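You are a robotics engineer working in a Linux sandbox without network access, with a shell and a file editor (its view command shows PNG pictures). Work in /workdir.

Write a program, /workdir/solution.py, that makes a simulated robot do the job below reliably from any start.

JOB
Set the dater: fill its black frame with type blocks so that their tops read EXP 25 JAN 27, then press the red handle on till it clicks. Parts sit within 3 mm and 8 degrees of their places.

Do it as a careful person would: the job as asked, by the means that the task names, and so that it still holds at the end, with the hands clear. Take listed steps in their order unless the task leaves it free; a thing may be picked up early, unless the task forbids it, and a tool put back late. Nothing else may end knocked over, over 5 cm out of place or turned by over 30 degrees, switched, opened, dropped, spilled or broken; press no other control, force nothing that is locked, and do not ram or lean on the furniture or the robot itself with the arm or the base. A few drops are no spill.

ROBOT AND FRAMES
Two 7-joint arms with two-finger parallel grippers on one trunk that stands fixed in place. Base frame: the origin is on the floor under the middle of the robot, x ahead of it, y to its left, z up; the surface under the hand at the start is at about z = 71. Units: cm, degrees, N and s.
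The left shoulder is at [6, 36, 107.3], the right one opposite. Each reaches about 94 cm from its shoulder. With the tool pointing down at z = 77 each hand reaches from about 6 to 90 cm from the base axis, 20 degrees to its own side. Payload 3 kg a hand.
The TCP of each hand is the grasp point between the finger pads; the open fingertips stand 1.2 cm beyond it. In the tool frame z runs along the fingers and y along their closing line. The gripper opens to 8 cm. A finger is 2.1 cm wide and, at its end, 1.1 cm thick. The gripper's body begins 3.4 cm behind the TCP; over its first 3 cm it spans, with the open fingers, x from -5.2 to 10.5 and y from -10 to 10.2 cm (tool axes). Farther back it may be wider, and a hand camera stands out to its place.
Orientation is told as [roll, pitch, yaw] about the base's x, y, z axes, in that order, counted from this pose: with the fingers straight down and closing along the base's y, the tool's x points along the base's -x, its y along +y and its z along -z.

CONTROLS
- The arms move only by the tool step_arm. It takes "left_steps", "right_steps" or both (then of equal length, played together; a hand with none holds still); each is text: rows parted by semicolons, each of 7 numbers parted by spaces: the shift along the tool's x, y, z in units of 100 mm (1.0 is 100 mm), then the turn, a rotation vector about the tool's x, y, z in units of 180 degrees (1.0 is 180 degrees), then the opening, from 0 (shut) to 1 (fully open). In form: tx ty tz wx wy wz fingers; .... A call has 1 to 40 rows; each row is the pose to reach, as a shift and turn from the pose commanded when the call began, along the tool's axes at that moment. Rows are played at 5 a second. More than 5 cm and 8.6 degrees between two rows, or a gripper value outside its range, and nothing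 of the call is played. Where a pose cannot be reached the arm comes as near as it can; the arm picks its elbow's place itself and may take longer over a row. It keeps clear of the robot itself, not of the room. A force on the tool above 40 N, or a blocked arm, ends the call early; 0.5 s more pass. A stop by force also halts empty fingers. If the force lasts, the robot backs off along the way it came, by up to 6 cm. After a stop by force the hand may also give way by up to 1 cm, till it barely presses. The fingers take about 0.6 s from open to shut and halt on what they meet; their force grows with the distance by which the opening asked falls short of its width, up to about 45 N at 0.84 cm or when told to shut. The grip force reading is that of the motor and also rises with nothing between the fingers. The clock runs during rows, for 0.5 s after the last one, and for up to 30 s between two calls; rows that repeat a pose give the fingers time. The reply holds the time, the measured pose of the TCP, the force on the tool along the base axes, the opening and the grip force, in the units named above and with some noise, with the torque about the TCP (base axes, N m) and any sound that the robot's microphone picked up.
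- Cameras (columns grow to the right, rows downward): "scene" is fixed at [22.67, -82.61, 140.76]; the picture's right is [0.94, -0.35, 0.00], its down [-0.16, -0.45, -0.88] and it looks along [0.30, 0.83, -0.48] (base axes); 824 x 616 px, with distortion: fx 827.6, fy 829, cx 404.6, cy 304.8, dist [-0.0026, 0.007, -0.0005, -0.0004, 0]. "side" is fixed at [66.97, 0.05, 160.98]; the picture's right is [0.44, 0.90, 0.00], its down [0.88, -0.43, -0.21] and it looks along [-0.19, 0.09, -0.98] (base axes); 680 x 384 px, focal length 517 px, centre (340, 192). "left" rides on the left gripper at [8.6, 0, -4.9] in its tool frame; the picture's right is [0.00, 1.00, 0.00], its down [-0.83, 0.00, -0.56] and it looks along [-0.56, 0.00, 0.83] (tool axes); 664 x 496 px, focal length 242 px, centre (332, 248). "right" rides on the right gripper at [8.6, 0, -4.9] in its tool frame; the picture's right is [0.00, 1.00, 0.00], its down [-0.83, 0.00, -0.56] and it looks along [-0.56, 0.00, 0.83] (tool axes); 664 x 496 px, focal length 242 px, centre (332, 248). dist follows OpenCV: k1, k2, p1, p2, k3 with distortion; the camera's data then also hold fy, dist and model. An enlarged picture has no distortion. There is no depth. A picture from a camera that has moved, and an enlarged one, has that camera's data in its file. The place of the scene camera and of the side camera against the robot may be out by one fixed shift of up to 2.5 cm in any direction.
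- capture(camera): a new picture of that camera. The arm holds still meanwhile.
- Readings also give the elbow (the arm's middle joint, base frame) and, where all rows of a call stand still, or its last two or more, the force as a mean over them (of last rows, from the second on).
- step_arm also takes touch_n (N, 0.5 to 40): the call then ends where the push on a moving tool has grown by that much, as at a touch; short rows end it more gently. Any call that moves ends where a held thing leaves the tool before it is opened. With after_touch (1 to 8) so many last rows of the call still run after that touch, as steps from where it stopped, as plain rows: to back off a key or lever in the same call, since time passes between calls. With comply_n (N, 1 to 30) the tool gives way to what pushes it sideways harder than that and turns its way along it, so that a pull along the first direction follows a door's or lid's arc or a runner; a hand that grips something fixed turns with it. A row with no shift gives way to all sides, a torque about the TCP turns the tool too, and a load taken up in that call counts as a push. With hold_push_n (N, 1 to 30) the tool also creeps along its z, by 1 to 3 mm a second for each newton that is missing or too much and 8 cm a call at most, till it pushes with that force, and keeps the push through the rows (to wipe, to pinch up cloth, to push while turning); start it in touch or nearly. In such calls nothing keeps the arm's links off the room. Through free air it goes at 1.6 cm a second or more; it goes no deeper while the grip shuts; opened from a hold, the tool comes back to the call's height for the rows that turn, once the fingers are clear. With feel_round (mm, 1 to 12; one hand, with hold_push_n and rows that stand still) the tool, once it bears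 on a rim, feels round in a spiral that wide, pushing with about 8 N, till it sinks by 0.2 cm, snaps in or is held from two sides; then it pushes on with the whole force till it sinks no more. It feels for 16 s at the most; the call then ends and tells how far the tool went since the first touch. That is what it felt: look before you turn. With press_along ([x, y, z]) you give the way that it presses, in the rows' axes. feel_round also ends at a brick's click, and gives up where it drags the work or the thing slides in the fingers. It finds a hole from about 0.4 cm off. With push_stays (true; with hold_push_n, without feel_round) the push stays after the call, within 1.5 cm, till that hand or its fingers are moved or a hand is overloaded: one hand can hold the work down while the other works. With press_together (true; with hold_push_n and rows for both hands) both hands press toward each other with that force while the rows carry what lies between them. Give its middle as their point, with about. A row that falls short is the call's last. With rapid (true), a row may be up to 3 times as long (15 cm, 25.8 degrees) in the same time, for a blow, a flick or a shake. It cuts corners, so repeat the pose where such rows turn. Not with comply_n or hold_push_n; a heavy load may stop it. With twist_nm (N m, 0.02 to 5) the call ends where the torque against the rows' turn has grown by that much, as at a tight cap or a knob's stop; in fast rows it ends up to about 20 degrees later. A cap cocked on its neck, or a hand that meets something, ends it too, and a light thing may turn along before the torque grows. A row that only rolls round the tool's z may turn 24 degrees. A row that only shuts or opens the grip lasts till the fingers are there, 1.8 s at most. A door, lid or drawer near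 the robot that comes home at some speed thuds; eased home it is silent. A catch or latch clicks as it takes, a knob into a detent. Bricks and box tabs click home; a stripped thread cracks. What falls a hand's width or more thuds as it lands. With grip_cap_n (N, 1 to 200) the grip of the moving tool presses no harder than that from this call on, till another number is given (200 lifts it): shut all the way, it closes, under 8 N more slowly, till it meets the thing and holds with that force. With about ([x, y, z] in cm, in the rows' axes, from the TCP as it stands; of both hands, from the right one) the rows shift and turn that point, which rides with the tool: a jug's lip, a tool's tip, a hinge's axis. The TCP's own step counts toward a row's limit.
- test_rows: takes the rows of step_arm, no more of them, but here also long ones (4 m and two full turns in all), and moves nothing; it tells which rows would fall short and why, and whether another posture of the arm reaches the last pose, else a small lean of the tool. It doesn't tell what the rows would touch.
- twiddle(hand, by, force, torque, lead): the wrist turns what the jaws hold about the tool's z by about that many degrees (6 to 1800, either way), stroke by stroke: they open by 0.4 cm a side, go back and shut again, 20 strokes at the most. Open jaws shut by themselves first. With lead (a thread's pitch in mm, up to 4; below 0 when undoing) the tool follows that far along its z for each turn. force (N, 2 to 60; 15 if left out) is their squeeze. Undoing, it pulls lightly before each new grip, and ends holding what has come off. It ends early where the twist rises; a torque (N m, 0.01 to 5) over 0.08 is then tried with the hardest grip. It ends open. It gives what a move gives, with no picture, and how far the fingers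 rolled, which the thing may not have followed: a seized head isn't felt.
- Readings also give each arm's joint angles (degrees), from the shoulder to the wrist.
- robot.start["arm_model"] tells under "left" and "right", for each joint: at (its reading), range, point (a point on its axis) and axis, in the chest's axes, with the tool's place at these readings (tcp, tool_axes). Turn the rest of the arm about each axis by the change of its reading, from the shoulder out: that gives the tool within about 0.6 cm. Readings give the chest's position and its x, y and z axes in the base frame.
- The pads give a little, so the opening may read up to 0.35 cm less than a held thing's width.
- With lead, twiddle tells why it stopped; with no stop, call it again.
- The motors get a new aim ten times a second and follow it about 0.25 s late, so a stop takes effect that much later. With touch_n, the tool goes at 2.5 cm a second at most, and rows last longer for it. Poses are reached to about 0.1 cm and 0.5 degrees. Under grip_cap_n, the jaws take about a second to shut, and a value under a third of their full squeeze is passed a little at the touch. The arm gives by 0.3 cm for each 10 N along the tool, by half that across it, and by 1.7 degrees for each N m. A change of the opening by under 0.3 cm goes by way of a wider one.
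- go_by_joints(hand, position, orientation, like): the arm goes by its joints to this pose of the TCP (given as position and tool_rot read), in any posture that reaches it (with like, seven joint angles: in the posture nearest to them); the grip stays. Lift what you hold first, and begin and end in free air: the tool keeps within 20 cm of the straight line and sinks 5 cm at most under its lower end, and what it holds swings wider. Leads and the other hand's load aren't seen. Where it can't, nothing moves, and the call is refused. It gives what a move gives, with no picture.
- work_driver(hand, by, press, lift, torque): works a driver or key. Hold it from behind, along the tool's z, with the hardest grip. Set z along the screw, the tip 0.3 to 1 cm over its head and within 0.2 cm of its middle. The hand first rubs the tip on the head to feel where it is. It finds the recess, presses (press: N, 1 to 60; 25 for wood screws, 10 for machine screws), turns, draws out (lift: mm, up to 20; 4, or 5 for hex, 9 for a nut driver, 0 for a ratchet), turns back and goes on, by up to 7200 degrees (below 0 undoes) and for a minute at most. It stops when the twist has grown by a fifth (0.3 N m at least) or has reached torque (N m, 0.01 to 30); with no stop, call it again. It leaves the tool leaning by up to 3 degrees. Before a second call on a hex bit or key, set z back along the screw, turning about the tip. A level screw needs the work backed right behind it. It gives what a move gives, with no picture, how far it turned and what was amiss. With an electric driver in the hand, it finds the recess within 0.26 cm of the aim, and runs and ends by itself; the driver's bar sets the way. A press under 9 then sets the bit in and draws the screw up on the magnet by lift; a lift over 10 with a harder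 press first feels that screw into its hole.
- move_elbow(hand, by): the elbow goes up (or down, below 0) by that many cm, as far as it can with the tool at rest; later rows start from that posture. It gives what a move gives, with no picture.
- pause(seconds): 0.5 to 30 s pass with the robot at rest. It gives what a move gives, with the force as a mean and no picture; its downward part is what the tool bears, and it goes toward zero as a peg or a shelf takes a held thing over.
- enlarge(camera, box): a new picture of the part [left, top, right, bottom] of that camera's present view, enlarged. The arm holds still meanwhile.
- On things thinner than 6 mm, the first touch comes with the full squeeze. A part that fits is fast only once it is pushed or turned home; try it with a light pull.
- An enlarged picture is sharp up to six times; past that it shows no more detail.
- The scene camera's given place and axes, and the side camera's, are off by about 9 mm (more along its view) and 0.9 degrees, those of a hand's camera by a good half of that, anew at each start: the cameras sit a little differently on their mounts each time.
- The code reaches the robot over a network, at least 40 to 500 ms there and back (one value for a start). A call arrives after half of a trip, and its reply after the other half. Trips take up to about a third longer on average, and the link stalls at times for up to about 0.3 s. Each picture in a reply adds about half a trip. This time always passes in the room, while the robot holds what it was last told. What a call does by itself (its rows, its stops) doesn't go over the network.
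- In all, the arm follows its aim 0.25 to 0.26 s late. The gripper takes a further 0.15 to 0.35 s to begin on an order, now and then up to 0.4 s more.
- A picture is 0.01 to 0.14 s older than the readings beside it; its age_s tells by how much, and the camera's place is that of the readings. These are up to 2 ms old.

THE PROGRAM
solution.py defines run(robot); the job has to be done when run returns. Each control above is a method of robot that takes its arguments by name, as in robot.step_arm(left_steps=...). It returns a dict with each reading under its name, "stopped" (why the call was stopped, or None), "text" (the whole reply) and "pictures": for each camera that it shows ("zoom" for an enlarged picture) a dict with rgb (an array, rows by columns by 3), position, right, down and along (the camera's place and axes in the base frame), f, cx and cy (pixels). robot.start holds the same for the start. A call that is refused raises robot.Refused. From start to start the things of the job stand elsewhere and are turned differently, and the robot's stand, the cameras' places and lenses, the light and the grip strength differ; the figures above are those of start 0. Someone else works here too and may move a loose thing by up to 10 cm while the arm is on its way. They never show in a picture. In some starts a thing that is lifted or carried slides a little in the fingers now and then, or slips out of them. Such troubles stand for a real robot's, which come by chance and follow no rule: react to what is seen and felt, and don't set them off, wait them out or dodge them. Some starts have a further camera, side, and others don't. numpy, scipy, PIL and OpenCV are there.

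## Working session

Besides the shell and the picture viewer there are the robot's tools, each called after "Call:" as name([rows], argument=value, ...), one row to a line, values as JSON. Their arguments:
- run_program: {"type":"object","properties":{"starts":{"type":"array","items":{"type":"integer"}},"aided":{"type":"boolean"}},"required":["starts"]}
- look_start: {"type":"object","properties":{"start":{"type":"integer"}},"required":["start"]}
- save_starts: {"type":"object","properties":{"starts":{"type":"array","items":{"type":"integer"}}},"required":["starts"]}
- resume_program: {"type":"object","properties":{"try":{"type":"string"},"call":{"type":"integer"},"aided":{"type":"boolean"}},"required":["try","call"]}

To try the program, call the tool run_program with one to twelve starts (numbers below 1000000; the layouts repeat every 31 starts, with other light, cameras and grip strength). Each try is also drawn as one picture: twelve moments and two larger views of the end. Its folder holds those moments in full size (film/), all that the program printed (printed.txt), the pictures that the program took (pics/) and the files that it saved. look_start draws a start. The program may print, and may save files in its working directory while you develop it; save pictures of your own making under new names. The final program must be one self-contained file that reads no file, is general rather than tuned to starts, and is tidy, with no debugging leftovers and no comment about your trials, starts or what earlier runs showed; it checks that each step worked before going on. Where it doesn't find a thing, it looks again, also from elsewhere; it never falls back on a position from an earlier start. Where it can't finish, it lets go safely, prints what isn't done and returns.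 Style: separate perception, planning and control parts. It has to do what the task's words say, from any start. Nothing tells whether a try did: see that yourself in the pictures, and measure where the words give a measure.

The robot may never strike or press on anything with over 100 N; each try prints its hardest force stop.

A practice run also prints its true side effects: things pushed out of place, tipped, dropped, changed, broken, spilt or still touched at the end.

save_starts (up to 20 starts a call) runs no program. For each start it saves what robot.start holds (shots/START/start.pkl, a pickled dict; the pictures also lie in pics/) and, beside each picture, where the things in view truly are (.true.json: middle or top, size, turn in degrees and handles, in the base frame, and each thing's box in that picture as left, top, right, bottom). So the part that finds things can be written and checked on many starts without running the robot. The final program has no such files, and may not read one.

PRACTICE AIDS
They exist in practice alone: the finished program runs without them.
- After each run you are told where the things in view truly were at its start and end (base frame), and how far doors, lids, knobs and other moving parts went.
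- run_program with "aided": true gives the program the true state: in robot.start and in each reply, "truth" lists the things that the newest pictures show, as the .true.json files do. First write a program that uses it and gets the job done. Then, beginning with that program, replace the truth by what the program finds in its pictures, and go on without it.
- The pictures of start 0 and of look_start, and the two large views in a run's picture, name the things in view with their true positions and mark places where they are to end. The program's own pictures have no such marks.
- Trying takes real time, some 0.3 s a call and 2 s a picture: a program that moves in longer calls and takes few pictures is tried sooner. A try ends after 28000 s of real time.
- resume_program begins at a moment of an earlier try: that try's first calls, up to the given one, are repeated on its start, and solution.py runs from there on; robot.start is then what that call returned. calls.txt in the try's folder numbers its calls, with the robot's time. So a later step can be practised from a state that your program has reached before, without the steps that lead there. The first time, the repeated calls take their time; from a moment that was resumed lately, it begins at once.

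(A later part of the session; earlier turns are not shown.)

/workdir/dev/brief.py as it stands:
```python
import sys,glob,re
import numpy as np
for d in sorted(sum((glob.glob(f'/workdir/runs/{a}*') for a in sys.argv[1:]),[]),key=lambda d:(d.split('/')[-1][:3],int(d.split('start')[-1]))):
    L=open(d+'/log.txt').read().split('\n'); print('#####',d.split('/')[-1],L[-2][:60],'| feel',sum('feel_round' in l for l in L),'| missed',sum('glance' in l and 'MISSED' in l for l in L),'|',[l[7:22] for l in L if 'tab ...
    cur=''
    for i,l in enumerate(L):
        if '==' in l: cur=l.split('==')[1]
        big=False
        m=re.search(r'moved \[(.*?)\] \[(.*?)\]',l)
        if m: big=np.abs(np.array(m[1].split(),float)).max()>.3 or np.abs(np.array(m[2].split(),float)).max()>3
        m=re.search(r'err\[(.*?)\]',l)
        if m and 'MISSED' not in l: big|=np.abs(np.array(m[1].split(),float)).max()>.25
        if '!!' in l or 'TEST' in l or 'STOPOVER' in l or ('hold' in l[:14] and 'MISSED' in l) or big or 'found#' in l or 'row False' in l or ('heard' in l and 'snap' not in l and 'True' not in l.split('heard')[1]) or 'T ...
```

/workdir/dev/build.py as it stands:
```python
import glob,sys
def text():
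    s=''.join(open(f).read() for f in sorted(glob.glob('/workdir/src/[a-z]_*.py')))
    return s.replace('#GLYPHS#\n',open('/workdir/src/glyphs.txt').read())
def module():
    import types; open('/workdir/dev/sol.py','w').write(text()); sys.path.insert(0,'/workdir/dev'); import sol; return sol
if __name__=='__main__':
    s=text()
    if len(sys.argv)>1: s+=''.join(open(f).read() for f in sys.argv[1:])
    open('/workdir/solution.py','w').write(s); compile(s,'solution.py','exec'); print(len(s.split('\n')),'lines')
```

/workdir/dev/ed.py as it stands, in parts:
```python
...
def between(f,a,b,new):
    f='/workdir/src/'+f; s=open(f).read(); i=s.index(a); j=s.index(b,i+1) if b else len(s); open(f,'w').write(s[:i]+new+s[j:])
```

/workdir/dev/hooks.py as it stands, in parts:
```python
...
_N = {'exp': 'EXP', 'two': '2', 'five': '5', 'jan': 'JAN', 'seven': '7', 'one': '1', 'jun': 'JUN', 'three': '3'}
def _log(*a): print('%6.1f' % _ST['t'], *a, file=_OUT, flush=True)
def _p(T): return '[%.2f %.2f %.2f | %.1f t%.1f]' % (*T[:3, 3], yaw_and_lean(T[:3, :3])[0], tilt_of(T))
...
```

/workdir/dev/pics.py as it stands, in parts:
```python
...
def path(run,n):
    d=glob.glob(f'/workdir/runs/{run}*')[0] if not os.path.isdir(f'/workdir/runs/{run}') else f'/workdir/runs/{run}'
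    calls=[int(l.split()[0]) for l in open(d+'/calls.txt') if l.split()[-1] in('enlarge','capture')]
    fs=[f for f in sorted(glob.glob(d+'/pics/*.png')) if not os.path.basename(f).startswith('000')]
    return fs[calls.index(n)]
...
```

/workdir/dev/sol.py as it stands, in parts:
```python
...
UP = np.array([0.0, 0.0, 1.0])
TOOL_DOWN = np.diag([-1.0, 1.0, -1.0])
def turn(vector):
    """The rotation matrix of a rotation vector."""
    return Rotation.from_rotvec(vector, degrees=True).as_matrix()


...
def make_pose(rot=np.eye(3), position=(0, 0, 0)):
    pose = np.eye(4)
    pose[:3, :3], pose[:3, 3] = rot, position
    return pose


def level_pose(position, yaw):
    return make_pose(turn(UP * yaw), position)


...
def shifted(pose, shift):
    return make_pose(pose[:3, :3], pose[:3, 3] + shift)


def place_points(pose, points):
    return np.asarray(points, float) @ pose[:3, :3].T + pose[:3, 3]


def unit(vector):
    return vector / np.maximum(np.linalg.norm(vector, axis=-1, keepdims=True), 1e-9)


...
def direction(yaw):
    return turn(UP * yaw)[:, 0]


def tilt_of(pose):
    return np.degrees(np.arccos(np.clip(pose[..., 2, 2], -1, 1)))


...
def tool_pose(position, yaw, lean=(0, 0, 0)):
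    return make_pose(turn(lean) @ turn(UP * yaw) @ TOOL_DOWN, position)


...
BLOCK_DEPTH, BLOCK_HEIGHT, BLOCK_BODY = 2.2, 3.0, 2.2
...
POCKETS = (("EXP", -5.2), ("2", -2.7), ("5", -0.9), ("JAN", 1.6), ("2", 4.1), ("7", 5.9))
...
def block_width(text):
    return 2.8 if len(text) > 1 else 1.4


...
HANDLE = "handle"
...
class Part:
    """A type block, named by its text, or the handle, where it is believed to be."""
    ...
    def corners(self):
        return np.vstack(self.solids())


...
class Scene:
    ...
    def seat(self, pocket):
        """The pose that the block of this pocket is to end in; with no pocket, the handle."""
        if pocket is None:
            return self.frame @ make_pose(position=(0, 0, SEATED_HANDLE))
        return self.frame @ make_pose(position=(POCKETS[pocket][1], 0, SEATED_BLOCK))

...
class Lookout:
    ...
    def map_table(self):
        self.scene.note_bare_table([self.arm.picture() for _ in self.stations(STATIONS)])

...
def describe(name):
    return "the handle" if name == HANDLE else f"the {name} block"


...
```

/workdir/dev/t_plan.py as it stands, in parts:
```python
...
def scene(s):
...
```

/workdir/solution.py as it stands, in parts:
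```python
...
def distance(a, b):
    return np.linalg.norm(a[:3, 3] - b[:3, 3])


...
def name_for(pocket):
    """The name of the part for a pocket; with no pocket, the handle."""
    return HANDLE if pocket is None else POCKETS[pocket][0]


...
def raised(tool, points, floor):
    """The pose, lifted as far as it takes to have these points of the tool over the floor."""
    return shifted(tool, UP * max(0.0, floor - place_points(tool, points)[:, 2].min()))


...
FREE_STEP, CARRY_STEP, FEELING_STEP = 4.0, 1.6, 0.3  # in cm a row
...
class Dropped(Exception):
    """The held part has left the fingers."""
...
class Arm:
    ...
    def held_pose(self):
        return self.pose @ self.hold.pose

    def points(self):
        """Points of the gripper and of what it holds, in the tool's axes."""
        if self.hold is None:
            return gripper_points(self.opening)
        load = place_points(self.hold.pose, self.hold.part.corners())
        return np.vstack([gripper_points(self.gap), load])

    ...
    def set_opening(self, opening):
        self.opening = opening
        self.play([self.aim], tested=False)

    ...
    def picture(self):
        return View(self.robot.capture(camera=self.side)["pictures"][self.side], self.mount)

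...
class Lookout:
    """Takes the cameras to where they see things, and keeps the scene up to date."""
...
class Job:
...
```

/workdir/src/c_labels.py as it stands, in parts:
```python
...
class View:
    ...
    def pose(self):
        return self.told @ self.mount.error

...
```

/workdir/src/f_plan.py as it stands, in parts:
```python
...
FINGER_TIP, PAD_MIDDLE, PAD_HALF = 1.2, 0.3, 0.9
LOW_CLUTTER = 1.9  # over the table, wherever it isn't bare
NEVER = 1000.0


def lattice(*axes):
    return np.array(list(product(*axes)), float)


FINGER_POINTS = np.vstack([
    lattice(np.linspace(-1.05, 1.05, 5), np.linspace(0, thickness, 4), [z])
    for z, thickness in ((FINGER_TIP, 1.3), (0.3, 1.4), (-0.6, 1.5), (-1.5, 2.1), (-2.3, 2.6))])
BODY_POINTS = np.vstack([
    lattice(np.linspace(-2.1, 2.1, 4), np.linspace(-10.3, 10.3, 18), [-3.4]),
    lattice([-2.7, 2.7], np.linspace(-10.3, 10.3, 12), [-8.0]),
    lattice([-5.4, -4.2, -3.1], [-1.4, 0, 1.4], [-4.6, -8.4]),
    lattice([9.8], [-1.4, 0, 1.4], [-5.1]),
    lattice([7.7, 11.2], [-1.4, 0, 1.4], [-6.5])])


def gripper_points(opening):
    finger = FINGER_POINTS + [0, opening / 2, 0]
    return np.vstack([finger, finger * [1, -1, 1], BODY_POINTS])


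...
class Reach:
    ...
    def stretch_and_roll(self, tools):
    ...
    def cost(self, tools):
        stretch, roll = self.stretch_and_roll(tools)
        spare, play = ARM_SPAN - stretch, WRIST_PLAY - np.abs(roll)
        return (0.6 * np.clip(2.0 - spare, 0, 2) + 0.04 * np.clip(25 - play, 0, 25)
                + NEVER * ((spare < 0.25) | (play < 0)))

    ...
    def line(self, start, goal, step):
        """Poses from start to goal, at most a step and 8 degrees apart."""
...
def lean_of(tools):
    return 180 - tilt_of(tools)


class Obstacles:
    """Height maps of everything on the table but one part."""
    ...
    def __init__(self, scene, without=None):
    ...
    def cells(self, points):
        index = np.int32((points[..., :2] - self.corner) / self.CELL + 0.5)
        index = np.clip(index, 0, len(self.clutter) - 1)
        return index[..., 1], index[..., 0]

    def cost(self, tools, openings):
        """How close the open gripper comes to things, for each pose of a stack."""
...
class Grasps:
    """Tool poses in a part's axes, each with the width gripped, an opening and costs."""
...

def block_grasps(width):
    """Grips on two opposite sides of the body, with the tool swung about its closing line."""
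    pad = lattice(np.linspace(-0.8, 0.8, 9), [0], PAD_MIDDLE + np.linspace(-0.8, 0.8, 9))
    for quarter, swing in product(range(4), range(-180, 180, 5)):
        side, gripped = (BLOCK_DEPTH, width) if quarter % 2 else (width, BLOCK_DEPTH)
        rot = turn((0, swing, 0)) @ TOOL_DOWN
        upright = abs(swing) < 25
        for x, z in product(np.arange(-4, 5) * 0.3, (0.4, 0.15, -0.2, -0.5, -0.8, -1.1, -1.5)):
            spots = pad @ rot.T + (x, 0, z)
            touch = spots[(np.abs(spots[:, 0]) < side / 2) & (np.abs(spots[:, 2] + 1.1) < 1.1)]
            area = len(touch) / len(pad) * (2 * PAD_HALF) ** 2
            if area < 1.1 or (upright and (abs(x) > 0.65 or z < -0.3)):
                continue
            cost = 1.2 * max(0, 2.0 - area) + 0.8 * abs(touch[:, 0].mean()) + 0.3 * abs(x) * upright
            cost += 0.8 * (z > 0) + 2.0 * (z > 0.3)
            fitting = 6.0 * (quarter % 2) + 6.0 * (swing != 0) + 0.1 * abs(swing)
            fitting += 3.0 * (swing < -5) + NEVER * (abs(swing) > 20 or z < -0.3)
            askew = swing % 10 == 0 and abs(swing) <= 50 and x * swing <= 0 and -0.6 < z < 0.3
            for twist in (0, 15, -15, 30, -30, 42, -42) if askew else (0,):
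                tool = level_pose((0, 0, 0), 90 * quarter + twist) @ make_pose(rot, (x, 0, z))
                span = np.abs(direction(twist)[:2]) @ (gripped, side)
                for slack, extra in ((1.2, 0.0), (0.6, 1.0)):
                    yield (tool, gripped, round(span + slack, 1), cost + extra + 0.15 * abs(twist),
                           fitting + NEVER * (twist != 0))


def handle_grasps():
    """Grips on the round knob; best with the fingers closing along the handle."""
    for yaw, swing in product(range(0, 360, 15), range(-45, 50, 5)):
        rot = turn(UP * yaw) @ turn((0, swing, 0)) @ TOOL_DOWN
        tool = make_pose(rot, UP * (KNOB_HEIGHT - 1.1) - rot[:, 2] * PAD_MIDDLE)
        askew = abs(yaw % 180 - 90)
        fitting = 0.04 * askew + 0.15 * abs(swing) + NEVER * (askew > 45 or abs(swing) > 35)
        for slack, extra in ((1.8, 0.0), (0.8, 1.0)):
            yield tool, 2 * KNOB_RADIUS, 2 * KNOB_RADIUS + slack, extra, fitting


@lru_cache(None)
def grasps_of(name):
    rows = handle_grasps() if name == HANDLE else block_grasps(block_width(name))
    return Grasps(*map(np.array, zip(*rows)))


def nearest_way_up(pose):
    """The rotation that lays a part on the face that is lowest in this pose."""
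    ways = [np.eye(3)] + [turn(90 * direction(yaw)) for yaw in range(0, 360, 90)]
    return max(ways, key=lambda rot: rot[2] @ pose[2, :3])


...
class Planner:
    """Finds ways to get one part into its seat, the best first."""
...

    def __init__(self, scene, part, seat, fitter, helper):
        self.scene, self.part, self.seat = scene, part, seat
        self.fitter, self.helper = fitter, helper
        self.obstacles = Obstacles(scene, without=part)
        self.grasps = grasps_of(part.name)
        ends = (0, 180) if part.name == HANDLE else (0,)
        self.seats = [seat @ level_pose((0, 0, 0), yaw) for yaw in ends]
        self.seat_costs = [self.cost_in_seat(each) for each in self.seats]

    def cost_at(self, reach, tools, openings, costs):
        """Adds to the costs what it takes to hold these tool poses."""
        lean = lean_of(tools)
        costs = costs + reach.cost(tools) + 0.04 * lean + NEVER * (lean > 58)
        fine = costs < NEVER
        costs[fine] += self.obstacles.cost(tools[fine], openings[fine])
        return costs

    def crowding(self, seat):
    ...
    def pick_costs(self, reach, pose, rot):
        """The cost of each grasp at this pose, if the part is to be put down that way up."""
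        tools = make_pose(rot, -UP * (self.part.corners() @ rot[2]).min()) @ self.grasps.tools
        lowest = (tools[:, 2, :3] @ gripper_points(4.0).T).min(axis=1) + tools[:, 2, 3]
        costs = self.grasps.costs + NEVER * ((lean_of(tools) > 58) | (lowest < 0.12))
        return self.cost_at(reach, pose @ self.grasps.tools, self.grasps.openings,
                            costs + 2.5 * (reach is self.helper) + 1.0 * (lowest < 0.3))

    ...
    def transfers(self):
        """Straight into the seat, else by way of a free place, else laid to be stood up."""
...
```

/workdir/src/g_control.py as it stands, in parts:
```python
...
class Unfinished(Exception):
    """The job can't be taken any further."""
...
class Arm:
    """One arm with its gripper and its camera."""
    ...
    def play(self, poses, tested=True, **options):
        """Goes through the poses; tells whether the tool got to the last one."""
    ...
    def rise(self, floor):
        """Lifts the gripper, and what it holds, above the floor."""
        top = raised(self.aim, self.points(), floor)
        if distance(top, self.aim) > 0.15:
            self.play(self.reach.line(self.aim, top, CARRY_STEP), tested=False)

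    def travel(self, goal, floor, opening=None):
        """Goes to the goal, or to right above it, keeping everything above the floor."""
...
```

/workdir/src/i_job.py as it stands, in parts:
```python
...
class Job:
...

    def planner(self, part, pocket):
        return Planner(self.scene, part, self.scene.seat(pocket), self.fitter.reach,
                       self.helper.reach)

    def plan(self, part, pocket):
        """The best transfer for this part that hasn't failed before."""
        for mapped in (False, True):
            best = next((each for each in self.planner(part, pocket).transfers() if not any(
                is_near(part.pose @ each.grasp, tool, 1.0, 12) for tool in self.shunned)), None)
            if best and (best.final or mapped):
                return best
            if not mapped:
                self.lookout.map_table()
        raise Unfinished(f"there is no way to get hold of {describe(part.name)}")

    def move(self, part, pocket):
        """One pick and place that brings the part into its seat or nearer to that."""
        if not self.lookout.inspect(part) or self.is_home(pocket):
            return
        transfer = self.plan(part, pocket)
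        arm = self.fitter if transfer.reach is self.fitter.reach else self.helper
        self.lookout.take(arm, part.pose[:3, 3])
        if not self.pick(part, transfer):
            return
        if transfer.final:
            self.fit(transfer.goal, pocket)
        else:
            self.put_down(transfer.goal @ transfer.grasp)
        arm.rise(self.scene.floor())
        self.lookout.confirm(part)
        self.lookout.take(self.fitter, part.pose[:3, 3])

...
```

View /workdir/runs/019_start17/both.png

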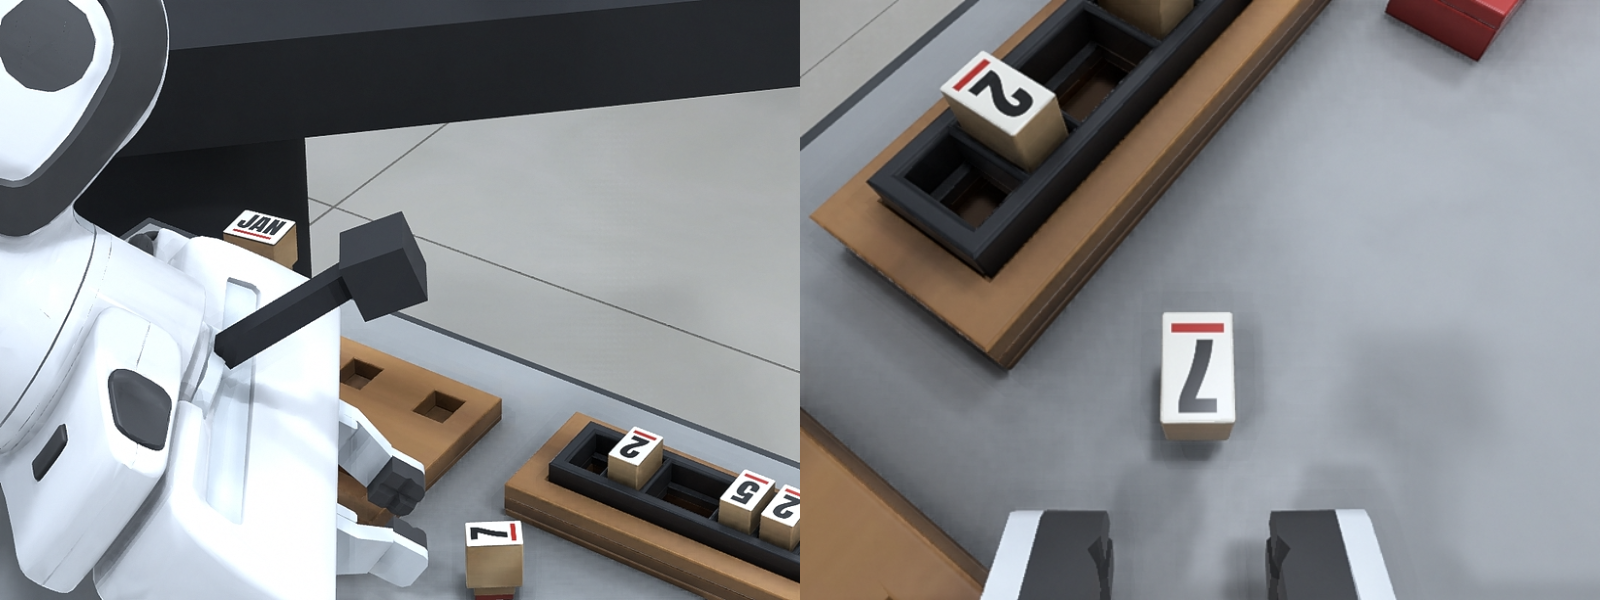

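```bash
cd /workdir && cat > dev/x_support.py <<'E'


def run(robot):
    arm = Arm(robot, "left"); other = Arm(robot, "right")
    other.travel(other.parking, 91)
    pts = gripper_points(1.0); arm.opening = 1.0
    for theta, phi in ((0, 0), (45, 180), (55, 180), (68, 180), (32, 0), (48, 0), (40, 90), (40, -90), (55, 155), (55, -155), (62, 140), (40, 55), (40, -55)):
        d = np.array([np.sin(np.radians(theta)) * np.cos(np.radians(phi)), np.sin(np.radians(theta)) * np.sin(np.radians(phi)), np.cos(np.radians(theta))])
        best = None
        for yaw in range(0, 360, 10):
            base = tool_pose((0, 0, 0), yaw)[:3, :3]
            dd = base @ d
            rot = turn(unit(np.cross(dd, -UP)) * theta) @ base
            low = pts[np.argmax(pts @ d)]
            T = make_pose(rot, np.array([76, 21, 71.0]) - rot @ low)
            P = place_points(T, pts); P = P[P[:, 2] < 75]
            clear = min(np.linalg.norm(P[:, None, :2] - np.array([[67.5, 19.4], [65, 17], [62, 14], [71, 10], [69, 3]]), axis=-1).min(), 7)
            c = arm.reach.cost(T) + arm.reach.cost(shifted(T, 8 * UP)) - clear + 0.01 * abs(arm.reach.stretch_and_roll(T)[1]) + 0.05 * arm.reach.stretch_and_roll(T)[0]
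            if best is None or c < best[0]: best = c, T, clear
        T = best[1]
        try:
            arm.travel(T, 78)
            arm.play(arm.reach.line(arm.aim, shifted(T, -1.8 * UP), 0.2), touch_n=2.5)
            dm = -arm.pose[2, :3]
            print(theta, phi, 'd', dm.round(3).tolist(), 'support %.2f model %.2f' % (arm.pose[2, 3] - 71.0, (pts @ dm).max()), pts[np.argmax(pts @ dm)].round(1), 'clear %.1f' % best[2], arm.stopped[:40])
        except Setback as e:
            print(theta, phi, e)
    arm.rise(90)
E
python3 dev/build.py dev/x_support.py
```

```text
1845 lines
```

Call:
run_program(starts=[9])

```text
start 9: the program ran to its end; ended at 241 s after 107 calls; force stops 0; side effects: none; picture: runs/020_start9/film.png
truly, at the start (base frame, cm): exp type block middle [50.9, -16.0, 72.5], turned -69.0 degrees; two type block middle [56.7, -3.8, 72.6], turned -149.0 degrees; five type block middle [35.9, -4.6, 72.5], turned 114.0 degrees; jan type block middle [53.5, -8.4, 72.5], turned 82.0 degrees; two type block middle [43.7, 1.4, 72.5], turned 154.0 degrees; seven type block middle [58.1, -14.3, 72.5], turned -149.0 degrees; dater handle middle [69.0, 3.0, 73.8], turned 73.0 degrees; kitchen scale tare button middle [57.9, -24.7, 72.9], slid to -0.0 (shut 0.0, open 0.2); dater frame middle [62.6, 14.5, 72.8], turned -135.0 degrees; three type block middle [44.0, -11.9, 72.9], turned -135.0 degrees; kitchen scale middle [67.9, -26.9, 71.9], turned -135.0 degrees; jun type block middle [51.8, -4.0, 72.9], turned -135.0 degrees; one type block middle [46.0, -1.4, 72.9], turned -135.0 degrees; order card middle [76.7, -15.2, 71.0], turned -47.0 degrees; black marker pen middle [74.9, -2.6, 71.9], turned 135.0 degrees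; marker cap middle [78.6, 0.7, 72.0], turned 134.0 degrees
truly, at the end (base frame, cm): exp type block middle [50.9, -16.0, 72.5], turned -69.0 degrees; two type block middle [56.7, -3.8, 72.6], turned -149.0 degrees; five type block middle [35.9, -4.6, 72.5], turned 114.0 degrees; jan type block middle [53.5, -8.4, 72.5], turned 82.0 degrees; two type block middle [43.7, 1.4, 72.5], turned 154.0 degrees; seven type block middle [58.1, -14.3, 72.5], turned -149.0 degrees; dater handle middle [69.0, 3.0, 73.8], turned 73.0 degrees; marker cap middle [78.6, 0.7, 72.0], turned 134.0 degrees; right front corner flap middle [108.5, 9.2, 74.0], turned to 0.0 degrees (shut 0.0, open 90.0); dater frame middle [62.6, 14.5, 72.8], turned -135.0 degrees; black marker pen middle [74.9, -2.6, 71.9], turned 135.0 degrees; front wall middle [115.4, 16.4, 74.0], turned to 0.0 degrees (shut 0.0, open 90.0); right side wall middle [114.7, 3.1, 74.0], turned to 0.0 degrees (shut 0.0, open 90.0); mobile phone middle [116.9, 31.6, 71.5], turned -65.0 degrees; left front corner flap middle [122.5, 23.5, 74.2], turned to 3.6 degrees (shut 0.0, open 90.0); box blank middle [121.7, 10.2, 74.0], turned 136.0 degrees
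truly, parts that move: kitchen scale tare button slides from 0 (shut) to 2 (open) mm: -0 at the start, -0 to -0 on the way, -0 at the end; right front corner flap turns from 0 (shut) to 90 (open) degrees: 0 at the start, 0 to 0 on the way, 0 at the end; top cabinet drawer slides from 0 (shut) to 455 (open) mm: 0 at the start, 0 to 0 on the way, 0 at the end; front wall turns from 0 (shut) to 90 (open) degrees: 0 at the start, 0 to 0 on the way, 0 at the end; right side wall turns from 0 (shut) to 90 (open) degrees: 0 at the start, 0 to 0 on the way, 0 at the end; left front corner flap turns from 0 (shut) to 90 (open) degrees: 3.6 at the start, 3.6 to 3.6 on the way, 3.6 at the end
0 0 d [0.002, -0.002, 1.0] support 1.20 model 1.20 [ 1.  -1.8  1.2] clear 6.9 stopped in row 18 (left hand): the force
45 180 d [-0.707, -0.004, 0.707] support 1.58 model 1.60 [-1.  -1.8  1.2] clear 7.0 stopped in row 18 (left hand): the force
55 180 d [-0.819, -0.004, 0.574] support 1.70 model 1.79 [-5.4 -1.4 -4.6] clear 7.0 stopped in row 18 (left hand): the force
68 180 d [-0.927, 0.003, 0.376] support 3.11 model 3.28 [-5.4  1.4 -4.6] clear 5.5 stopped in row 18 (left hand): the force
32 0 d [0.528, -0.003, 0.849] support 1.58 model 1.58 [ 1.  -1.8  1.2] clear 5.7 stopped in row 18 (left hand): the force
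48 0 d [0.741, 0.002, 0.672] support 3.78 model 3.93 [11.2  1.4 -6.5] clear 7.0 stopped in row 18 (left hand): the force
40 90 d [0.0, 0.641, 0.767] support 3.82 model 4.00 [-2.1 10.3 -3.4] clear 7.0 stopped in row 18 (left hand): the force
40 -90 d [0.005, -0.641, 0.767] support 3.87 model 4.01 [  2.1 -10.3  -3.4] clear 5.9 stopped in row 19 (left hand): the force
55 155 d [-0.742, 0.344, 0.575] support 3.79 model 3.15 [-2.1 10.3 -3.4] clear 7.0 stopped in row 14 (left hand): the force
55 -155 d [-0.743, -0.345, 0.574] support 3.80 model 3.16 [ -2.1 -10.3  -3.4] clear 6.0 stopped in row 14 (left hand): the force
62 140 d [-0.673, 0.571, 0.47] support 6.17 model 5.69 [-2.1 10.3 -3.4] clear 7.0 stopped in row 14 (left hand): the force
40 55 d [0.371, 0.525, 0.766] support 3.78 model 3.58 [ 2.1 10.3 -3.4] clear 5.4 stopped in row 17 (left hand): the force
40 -55 d [0.368, -0.524, 0.768] support 3.77 model 3.56 [  2.1 -10.3  -3.4] clear 7.0 stopped in row 17 (left hand): the force
```

```bash
cd /workdir && export OMP_NUM_THREADS=1 OPENBLAS_NUM_THREADS=1; python3 - <<'E'
import sys; sys.path.insert(0,'dev'); from ed import *
f='f_plan.py'
between(f,'BODY_POINTS =','def gripper_points','''BODY_POINTS = np.vstack([
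    lattice(np.linspace(-3.1, 3.1, 6), np.linspace(-10.25, 10.25, 17), [-3.45]),
    lattice([-3.1, 3.1], np.linspace(-10.25, 10.25, 17), [-4.8, -6.2, -7.6, -9.0]),
    lattice([-5.3, -4.2], [-1.4, 0, 1.4], [-4.6, -6.0, -7.4]),
    lattice([9.8], [-1.4, 0, 1.4], [-5.1]),
    lattice([7.7, 11.1], [-1.4, 0, 1.4], [-6.5]),
    lattice([-4.6, 8.8], [-2.6, 0, 2.6], [-10.3, -12.0])])


''')
sub(f,"+ 0.8 * abs(touch[:, 0].mean()) + 0.3 * abs(x) * upright\n            cost += 0.8 * (z > 0) + 2.0 * (z > 0.3)","+ 0.8 * abs(touch[:, 0].mean())\n            cost += 3.0 * x * x * upright + 0.8 * (z > 0) + 2.0 * (z > 0.3)")
sub(f,'''    def __init__(self, scene, part, seat, fitter, helper):
        self.scene, self.part, self.seat = scene, part, seat
        self.fitter, self.helper = fitter, helper
''','''    def __init__(self, scene, part, seat, fitter, helper, shunned=()):
        self.scene, self.part, self.seat = scene, part, seat
        self.fitter, self.helper, self.shunned = fitter, helper, shunned
''')
sub(f,'''        costs = costs + reach.cost(tools) + 0.04 * lean + NEVER * (lean > 58)
''','''        costs = costs + reach.cost(tools) + 0.04 * lean + NEVER * (lean > 58)
        for tool in self.shunned:
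            costs += SHUNNED * ((np.linalg.norm((tools - tool)[:, :3, 3], axis=1) < 1.2)
                                & (np.linalg.norm((tools - tool)[:, :3, :3], axis=(1, 2)) < 0.4))
''')
sub(f,'NEVER = 1000.0\n','NEVER, SHUNNED = 1000.0, 30.0  # costs\n')
f='i_job.py'
between(f,'    def planner(self','    def move(self','''    def planner(self, part, pocket):
        return Planner(self.scene, part, self.scene.seat(pocket), self.fitter.reach,
                       self.helper.reach, self.shunned)

    def plan(self, part, pocket):
        """The best transfer for this part; the table is looked over before it is relied on."""
        found = self.planner(part, pocket).transfers()
        if not (found and found[0].final):
            self.lookout.map_table()
            found = self.planner(part, pocket).transfers()
        if not found:
            raise Unfinished(f"there is no way to get hold of {describe(part.name)}")
        return found[0]

''')
E
cat dev/t_lie.py; cat dev/t_plan.py | head -40
```

```text
import sys; sys.path.insert(0,'/workdir/dev'); from t_plan import *
rng=np.random.default_rng(int(sys.argv[1])); print(len(S.grasps_of('2').costs),len(S.grasps_of('EXP').costs))
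for trial in range(14):
    s=rng.integers(24); sc=scene(s); k=rng.integers(6); c=[b for b in sc.blocks if b.name==S.POCKETS[k][0]]
    if not c: continue
    b=c[0]; side=rng.integers(4); rot=S.turn(S.UP*rng.uniform(0,360))@S.turn(90*S.direction(90*side))
    p=b.pose[:3,3]*[1,1,0]+rot[:,2]*1.5+[0,0,71-(b.corners()@rot[2]).min()]; b.pose=S.make_pose(rot,p); out=[]; t0=time.time()
    for it in range(4):
        P=S.Planner(sc,b,sc.seat(k),L,R).transfers()
        if not P: out.append('NONE'); break
        out.append(say(P[0],b)+'>%d'%S.lean_of(P[0].goal@P[0].grasp)+' t%d'%S.tilt_of(P[0].goal)); b.pose=P[0].goal
        if P[0].final: break
    print(s,side,p,'%.0fs'%(time.time()-t0),' | '.join(out))
import sys,pickle,time; sys.path.insert(0,'/workdir/dev'); import build; S=build.module(); import numpy as np, cv2, layouts
np.set_printoptions(precision=1,suppress=True)
N={'exp':'EXP','two':'2','five':'5','jan':'JAN','seven':'7','one':'1','jun':'JUN','three':'3'}
L=S.Reach(np.array([6,36,107.3]),-45); R=S.Reach(np.array([6,-36,107.3]),45)
def scene(s):
    th=layouts.things(s); sc=S.Scene(); g=sc.floor_grid()
    f=[t for t in th if t['name']=='dater frame']; sc.frame=S.level_pose([*(f[0]['centre'][:2] if f else (62.6,21.6)),73.5],-135)
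    d=np.array(sc.frame[:2,3])-[69.6,21.6]; q=g[...,:2]-d
    def rect(c,size,yaw): return (np.abs((q-c)@S.turn(S.UP*yaw)[:2,:2])<np.array(size)/2).all(-1)
    e=(q-[41.8,1.0])@S.turn(S.UP*45)[:2,:2]; sc.bare=(e[...,0]>0)&(e[...,1]<0)
    for c,size,yaw in (((75,-19.8),(17.5,22.5),-135),((83.8,-8.1),(13,8),-47),((83.2,5.6),(13,2.2),45),((55.3,3.0),(22,11.5),45)): sc.bare&=~rect(c,size,yaw)
    for t in th:
        if 'block' in t['name']: sc.parts.append(S.Part(N[t['name'].split()[0]],S.level_pose(np.array(t['centre'])+[0,0,1.5],t['yaw'])))
        if t['name']=='dater handle': sc.parts.append(S.Part(S.HANDLE,S.level_pose([*t["centre"][:2],72.6],t["yaw"])))
    return sc
def say(p,part): return '%s%s%s %.1f/%d'%(part.name,'' if p.final else '*','' if p.reach is L else 'R',p.cost,S.lean_of(part.pose@p.grasp))
if __name__=='__main__':
  for s in map(int,sys.argv[1:]):
    sc=scene(s); out=[]; t0=time.time()
    for k in (1,2,4,5,0,3,None):
        c=[b for b in sc.parts if b.name==(S.HANDLE if k is None else S.POCKETS[k][0]) and not getattr(b,"seated",0)]
        if not c: continue
        b=c[0]
        for it in range(3):
            P=S.Planner(sc,b,sc.seat(k),L,R).transfers()
            if not P: out.append('%s NONE %s'%(b.name,b.pose[:2,3])); b.seated=True; break
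            out.append(say(P[0],b)); b.pose=P[0].goal
            if P[0].final: b.seated=True; break
    print(s,'%.0fs'%(time.time()-t0),' | '.join(out))
```

```bash
cd /workdir && export OMP_NUM_THREADS=1 OPENBLAS_NUM_THREADS=1; sed -i "s/sc.blocks/sc.parts/" dev/t_lie.py; timeout 550 python3 dev/t_lie.py 1
```

```text
22772 29120
11 3 [ 61.5 -23.7  72.4] 36s JAN*R 26.8/0>0 t89 | JAN*R 23.9/0>0 t89 | JAN*R 22.8/0>0 t89 | JAN* 20.3/54>35 t0
22 3 [73.1  6.1 71.7] 7s NONE
20 1 [63.6  9.4 71.7] 13s NONE
19 2 [61.4 21.9 72.1] 17s JAN* 26.0/5>5 t89 | JAN* 16.1/35>54 t0 | JAN 2.2/0>0 t0
20 3 [66.  -8.8 71.7] 8s NONE
12 3 [60.2  3.5 71.7] 8s NONE
2 3 [64.6  5.  71.7] 1s NONE
3 0 [65.6 -3.6 72.1] 13s 7* 22.6/0>0 t89 | 7* 16.3/35>55 t0 | 7 0.1/0>0 t0
0 0 [62.6 -3.7 72.1] 3s 2* 19.8/35>55 t0 | 2 0.0/0>0 t0
6 3 [58.  -4.4 72.4] 5s EXP* 15.3/35>54 t0 | EXP 0.0/0>0 t0
2 1 [81.5  6.7 71.7] 9s NONE
12 0 [84.1 -2.1 72.1] 1s NONE
10 1 [71.  15.7 72.4] 1s NONE
2 3 [64.5  6.9 71.7] 9s NONE
```

```bash
cd /workdir && export OMP_NUM_THREADS=1 OPENBLAS_NUM_THREADS=1; cat > dev/t_flat.py <<'E'
import sys; sys.path.insert(0,'/workdir/dev'); from t_plan import *
for name,side in (('2',1),('2',0),('EXP',1),('EXP',0)):
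    sc=scene(0); sc.parts=[]; sc.bare[:]=True; sc.frame=S.level_pose((90,35,73.5),0); b=S.Part(name,np.eye(4)); sc.parts=[b]; seen={}
    for yaw in range(0,360,45):
        rot=S.turn(S.UP*yaw)@S.turn(90*S.direction(90*side)); b.pose=S.make_pose(rot,np.array([60,0,71-(b.corners()@rot[2]).min()]))
        P=S.Planner(sc,b,sc.seat(1),L,R); c=P.pick_costs(L,b.pose,np.eye(3)); i=c.argmin(); T=b.pose@P.grasps.tools[i]
        seen[yaw]='%.1f n%d l%.0f h%.2f %s'%(c[i],(c<1000).sum(),S.lean_of(T),T[2,3]-71,'camlow' if T[2,0]<0 else 'camup') if c[i]<1000 else '-'
    print(name,side,list(seen.values()))
E
python3 dev/t_flat.py
```

```text
2 1 ['-', '-', '-', '-', '-', '-', '-', '-']
2 0 ['3.2 n30 l50 h2.30 camup', '2.8 n28 l35 h2.30 camlow', '2.0 n28 l35 h2.30 camlow', '2.0 n58 l35 h2.30 camlow', '2.0 n58 l35 h2.30 camlow', '2.0 n28 l35 h2.30 camlow', '2.0 n58 l35 h2.30 camlow', '2.7 n58 l35 h2.30 camlow']
EXP 1 ['1.8 n54 l35 h2.30 camlow', '1.8 n110 l35 h2.30 camlow', '1.8 n110 l35 h2.30 camlow', '1.8 n54 l35 h2.30 camlow', '1.8 n110 l35 h2.30 camlow', '2.5 n110 l50 h2.30 camup', '2.5 n56 l50 h2.30 camup', '2.6 n48 l35 h2.30 camlow']
EXP 0 ['3.2 n30 l50 h2.30 camup', '2.8 n28 l35 h2.30 camlow', '2.0 n28 l35 h2.30 camlow', '2.0 n58 l35 h2.30 camlow', '2.0 n58 l35 h2.30 camlow', '2.0 n28 l35 h2.30 camlow', '2.0 n58 l35 h2.30 camlow', '2.7 n58 l35 h2.30 camlow']
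```

```bash
cd /workdir && export OMP_NUM_THREADS=1 OPENBLAS_NUM_THREADS=1; python3 - <<'E'
import sys; sys.path.insert(0,'dev'); from ed import *
f='f_plan.py'
sub(f,'lean > 58','lean > MAX_LEAN'); sub(f,'lean_of(tools) > 58','lean_of(tools) > MAX_LEAN')
sub(f,'LOW_CLUTTER = 1.9','MAX_LEAN, TIP_CLEARANCE = 62.0, 0.16\nLOW_CLUTTER = 1.9')
between(f,'def block_grasps','def handle_grasps','''def lowest_grip(rot, up, height):
    """How far over a lying block's middle the TCP is when the fingertips just clear the table."""
    return TIP_CLEARANCE - (FINGER_POINTS @ rot.T @ up).min() - height / 2


def side_grasps(width):
    """Grips on two opposite sides of a block, with the tool swung about its closing line."""
    pad = lattice(np.linspace(-0.8, 0.8, 9), [0], PAD_MIDDLE + np.linspace(-0.8, 0.8, 9))
    for quarter, swing in product(range(4), range(-180, 180, 5)):
        side, gripped = (BLOCK_DEPTH, width) if quarter % 2 else (width, BLOCK_DEPTH)
        rot = turn((0, swing, 0)) @ TOOL_DOWN
        upright, way = abs(swing) < 25, np.sign(swing)
        offsets = np.arange(-2, 3) * 0.3
        if not upright:
            offsets = np.r_[offsets, way * (lowest_grip(rot, (way, 0, 0), side) + offsets[2:4])]
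        for x, z in product(offsets, (0.4, 0.15, -0.2, -0.5, -0.8, -1.1, -1.5)):
            spots = pad @ rot.T + (x, 0, z)
            touch = spots[(np.abs(spots[:, 0]) < side / 2) & (np.abs(spots[:, 2] + 1.1) < 1.1)]
            area = len(touch) / len(pad) * (2 * PAD_HALF) ** 2
            if area < 1.1 or (upright and z < -0.3):
                continue
            cost = 1.2 * max(0, 2.0 - area) + 0.8 * abs(touch[:, 0].mean())
            cost += 3.0 * x * x * upright + 0.8 * (z > 0) + 2.0 * (z > 0.3)
            fitting = 6.0 * (quarter % 2) + 6.0 * (swing != 0) + 0.1 * abs(swing)
            fitting += 3.0 * (swing < -5) + NEVER * (abs(swing) > 20 or z < -0.3)
            askew = swing % 10 == 0 and abs(swing) <= 50 and x * swing <= 0 and -0.6 < z < 0.3
            for twist in (0, 15, -15, 30, -30, 42, -42) if askew else (0,):
                tool = level_pose((0, 0, 0), 90 * quarter + twist) @ make_pose(rot, (x, 0, z))
                span = np.abs(direction(twist)[:2]) @ (gripped, side)
                for slack, extra in ((1.2, 0.0), (0.6, 1.0)):
                    yield (tool, gripped, round(span + slack, 1), cost + extra + 0.15 * abs(twist),
                           fitting + NEVER * (twist != 0))


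def end_grasps(width):
    """Grips on the top and the type of a block that lies on its side."""
    for quarter, yaw, swing in product(range(4), (90, -90), (-30, -15, 0, 15, 30)):
        lying = turn(UP * 90 * quarter) @ turn((0, 90, 0))
        rot, up = lying @ turn(UP * yaw) @ turn((0, swing, 0)) @ TOOL_DOWN, lying[:, 2]
        height = max(0.3, lowest_grip(rot, up, BLOCK_DEPTH if quarter % 2 else width))
        tool = make_pose(rot, up * height - UP * BLOCK_HEIGHT / 2)
        for slack, extra in ((1.2, 2.0), (0.6, 3.0)):
            yield tool, BLOCK_HEIGHT, BLOCK_HEIGHT + slack, extra, NEVER


''')
between(f,'def grasps_of','def nearest_way_up','''def grasps_of(name):
    width = block_width(name)
    rows = handle_grasps() if name == HANDLE else [*side_grasps(width), *end_grasps(width)]
    return Grasps(*map(np.array, zip(*rows)))


''')
E
python3 dev/t_flat.py
cat > dev/t_lie.py <<'E'
import sys; sys.path.insert(0,'/workdir/dev'); from t_plan import *
rng=np.random.default_rng(int(sys.argv[1])); print(len(S.grasps_of('2').costs),len(S.grasps_of('EXP').costs))
n=0
while n<int(sys.argv[2]):
    s=rng.integers(24); sc=scene(s); k=rng.integers(6); c=[b for b in sc.parts if b.name==S.POCKETS[k][0]]
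    if not c: continue
    b=c[0]; side=rng.integers(4); rot=S.turn(S.UP*rng.uniform(0,360))@S.turn(90*S.direction(90*side))
    ob=S.Obstacles(sc,b); t=rng.uniform(0,.9)
    p=((1-t)*b.pose[:3,3]+t*sc.seat(k)[:3,3]+rng.normal(0,2.5,3))*[1,1,0]+rot[:,2]*1.5+[0,0,71-(b.corners()@rot[2]).min()]; b.pose=S.make_pose(rot,p); out=[]; t0=time.time()
    room=ob.room[ob.cells(S.place_points(b.pose,np.vstack([b.corners(),b.corners()/2+[0,0,-.5]])))].min()
    if room<0.15: continue
    n+=1
    if len(sys.argv)>3 and n!=int(sys.argv[3]): continue
    for it in range(4):
        P=S.Planner(sc,b,sc.seat(k),L,R).transfers()
        if not P: out.append('NONE'); break
        out.append(say(P[0],b)+'>%d'%S.lean_of(P[0].goal@P[0].grasp)+' t%d w%.1f'%(S.tilt_of(P[0].goal),P[0].width)); b.pose=P[0].goal
        if P[0].final: break
    print(n,s,side,p,'room %.1f %.0fs'%(room,time.time()-t0),' | '.join(out),flush=True)
E
timeout 500 python3 dev/t_lie.py 1 24
```

```text
2 1 ['5.6 n10 l35 h1.75 camlow', '5.6 n10 l35 h1.75 camlow', '5.6 n10 l35 h1.75 camlow', '5.6 n10 l35 h1.75 camlow', '5.6 n10 l35 h1.75 camlow', '6.3 n10 l30 h1.72 camlow', '-', '6.4 n10 l35 h1.75 camlow']
2 0 ['3.3 n26 l50 h2.04 camup', '3.3 n48 l35 h2.05 camlow', '2.5 n48 l35 h2.05 camlow', '2.5 n74 l35 h2.05 camlow', '2.5 n74 l35 h2.05 camlow', '2.5 n48 l35 h2.05 camlow', '2.5 n74 l35 h2.05 camlow', '3.1 n74 l30 h2.02 camlow']
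EXP 1 ['2.2 n72 l30 h2.00 camlow', '2.2 n120 l30 h2.00 camlow', '2.2 n120 l30 h2.00 camlow', '2.2 n72 l30 h2.00 camlow', '2.2 n120 l30 h2.00 camlow', '2.8 n120 l30 h2.00 camlow', '3.0 n48 l50 h2.00 camup', '3.0 n72 l30 h2.00 camlow']
EXP 0 ['3.3 n26 l50 h2.04 camup', '3.3 n48 l35 h2.05 camlow', '2.5 n48 l35 h2.05 camlow', '2.5 n74 l35 h2.05 camlow', '2.5 n74 l35 h2.05 camlow', '2.5 n48 l35 h2.05 camlow', '2.5 n74 l35 h2.05 camlow', '3.1 n74 l30 h2.02 camlow']
21768 25320
1 22 1 [71.2  8.7 71.7] room 1.2 1s NONE
2 10 0 [77.2 -7.1 72.1] room 2.2 11s 2*R 24.9/0>0 t89 w1.4 | 2* 20.3/29>59 t0 w1.4 | 2 0.6/0>0 t0 w2.2
3 7 3 [64.1  3.  72.4] room 2.9 7s EXP*R 15.6/54>35 t0 w2.2 | EXP 0.0/0>0 t0 w2.2
4 6 3 [66.3 19.  71.7] room 0.2 2s NONE
5 8 1 [74.3 12.9 72.4] room 3.0 13s EXP* 20.6/0>0 t89 w3.0 | EXP* 13.2/30>59 t0 w2.2 | EXP 0.0/0>0 t0 w2.2
6 20 2 [61.4 -2.7 72.1] room 1.7 14s 2* 24.3/15>15 t89 w1.4 | 2* 15.2/30>59 t0 w1.4 | 2 0.0/0>0 t0 w2.2
7 19 1 [70.8 15.6 71.7] room 1.5 11s 2* 24.7/14>15 t89 w2.2 | 2* 18.1/35>54 t0 w2.2 | 2 0.0/0>0 t0 w2.2
8 5 3 [59.1 18.1 71.7] room 0.2 1s NONE
9 22 1 [71.7  3.8 71.7] room 0.9 15s 2* 22.9/0>0 t89 w2.2 | 2* 19.7/35>54 t0 w2.2 | 2 1.0/0>0 t0 w2.2
10 21 0 [77.9 24.  72.1] room 0.5 1s NONE
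11 6 3 [60.4  5.7 72.4] room 0.4 16s EXP* 24.5/24>24 t89 w2.2 | EXP* 13.2/34>55 t0 w2.2 | EXP 0.0/0>0 t0 w2.2
12 9 3 [ 55.2 -10.8  72.4] room 0.7 1s NONE
13 16 2 [67.5  8.2 72.1] room 1.4 14s JAN* 35.5/30>30 t89 w3.0 | JAN* 14.6/30>59 t0 w2.8 | JAN 0.7/0>0 t0 w2.2
14 20 2 [55.7 -8.5 72.1] room 2.1 5s 7* 17.8/30>59 t0 w1.4 | 7 0.0/0>0 t0 w2.2
15 12 0 [77.8  4.4 72.1] room 1.8 10s JAN* 21.1/0>0 t89 w2.8 | JAN* 20.8/30>59 t0 w2.8 | JAN 1.7/0>0 t0 w2.2
16 14 0 [67.4  6.8 72.1] room 3.3 6s EXP*R 17.0/30>59 t0 w2.8 | EXP 0.0/0>0 t0 w2.2
17 0 1 [67.2  1.9 71.7] room 2.4 3s 2* 17.6/35>54 t0 w2.2 | 2 0.0/0>0 t0 w2.2
18 12 3 [78.6 -0.9 71.7] room 2.7 9s 2* 24.0/30>59 t0 w2.2 | 2 1.0/0>0 t0 w2.2
19 14 0 [69.   7.  72.1] room 3.7 3s EXP* 14.3/35>54 t0 w2.8 | EXP 0.0/0>0 t0 w2.2
20 11 2 [77.1 -5.4 72.1] room 1.6 6s NONE
21 7 2 [62.1 13.1 72.1] room 2.1 13s 7* 20.8/19>19 t89 w1.4 | 7* 13.2/35>54 t0 w1.4 | 7 0.0/0>0 t0 w2.2
22 19 1 [60.9 17.2 71.7] room 0.3 17s 7* 34.5/0>0 t89 w2.2 | 7* 22.3/30>59 t0 w2.2 | 7 2.7/0>0 t0 w2.2
23 10 1 [76.7 -7.3 71.7] room 0.7 10s 2*R 24.7/30>59 t0 w2.2 | 2 0.8/0>0 t0 w2.2
24 19 2 [67.6 -2.6 72.1] room 1.6 4s EXP* 15.7/35>54 t0 w2.8 | EXP 0.0/0>0 t0 w2.2
```

```bash
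cd /workdir && export OMP_NUM_THREADS=1 OPENBLAS_NUM_THREADS=1; cat > dev/x_drop.py <<'E'


# ---- sabotage: lets parts fall on the way ----
_carry = Job.carry; _SAB = {'done': set(), 'rng': None}
DROPS, LEANS, HANDLE_P = 3, (0, 25, 35, 45), 0.0
def _sab_carry(s, tool):
    arm = s.arm; part = arm.hold.part
    if _SAB['rng'] is None: _SAB['rng'] = np.random.default_rng(int(abs(s.scene.frame[0, 3] * 1e4)))
    rng = _SAB['rng']
    if id(part) not in _SAB['done'] and not _SAB.get('busy') and distance(tool, arm.pose) > 6:
        _SAB['done'].add(id(part)); _SAB.setdefault('keep', []).append(part)
        if (rng.random() < HANDLE_P and not _SAB.get('h')) if part.name == HANDLE else (_SAB.get('n', 0) < DROPS and _SAB.get('last') != _SAB.get('pocket')):
            _SAB['n'] = _SAB.get('n', 0) + 1; _SAB['last'] = _SAB.get('pocket'); _SAB['h'] = part.name == HANDLE
            floor = s.scene.floor(part); arm.rise(floor)
            route = arm.reach.route(arm.aim, tool, arm.points(), floor, CARRY_STEP); i = int(rng.uniform(0.1, 1.0) * len(route))
            lean = 0 if part.name == HANDLE else rng.choice(LEANS); at = route[i]
            for _ in range(10):
                T = make_pose(turn(lean * direction(rng.uniform(0, 360))) @ at[:3, :3], at[:3, 3])
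                if arm.reach.cost(raised(T, arm.points(), floor)) < 1: break
            else: T = at
            with suppress(Setback): arm.travel(T, floor)
            _log('!! SABOTAGE lean', lean, _p(arm.held_pose()))
            arm.hold = None; arm.set_opening(5.0)
            raise Dropped('sabotage')
    _carry(s, tool)
Job.carry = _sab_carry
_bring = Job.bring
def _sab_bring(s, pocket):
    _SAB['pocket'] = name_for(pocket), pocket; _bring(s, pocket)
Job.bring = _sab_bring
_search = Lookout.search
def _sab_search(s, name, place):
    s.arm.picture()
    _log('   TRUE', [(t['centre'], t['yaw'], t['tilt']) for t in _ST['truth'] if (t['name'] == 'dater handle' if name == HANDLE else _N.get(t['name'].split()[0]) == name)])
    _search(s, name, place)
Lookout.search = _sab_search
E
cat dev/build.py; python3 dev/build.py dev/hooks.py dev/x_drop.py; sed -i "s/'found#' in l or/'found#' in l or 'TRUE' in l or/" dev/brief.py; tail -c 300 solution.py
```

```text
import glob,sys
def text():
    s=''.join(open(f).read() for f in sorted(glob.glob('/workdir/src/[a-z]_*.py')))
    return s.replace('#GLYPHS#\n',open('/workdir/src/glyphs.txt').read())
def module():
    import types; open('/workdir/dev/sol.py','w').write(text()); sys.path.insert(0,'/workdir/dev'); import sol; return sol
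if __name__=='__main__':
    s=text()
    if len(sys.argv)>1: s+=''.join(open(f).read() for f in sys.argv[1:])
    open('/workdir/solution.py','w').write(s); compile(s,'solution.py','exec'); print(len(s.split('\n')),'lines')
1950 lines
= Lookout.search
def _sab_search(s, name, place):
    s.arm.picture()
    _log('   TRUE', [(t['centre'], t['yaw'], t['tilt']) for t in _ST['truth'] if (t['name'] == 'dater handle' if name == HANDLE else _N.get(t['name'].split()[0]) == name)])
    _search(s, name, place)
Lookout.search = _sab_search
```

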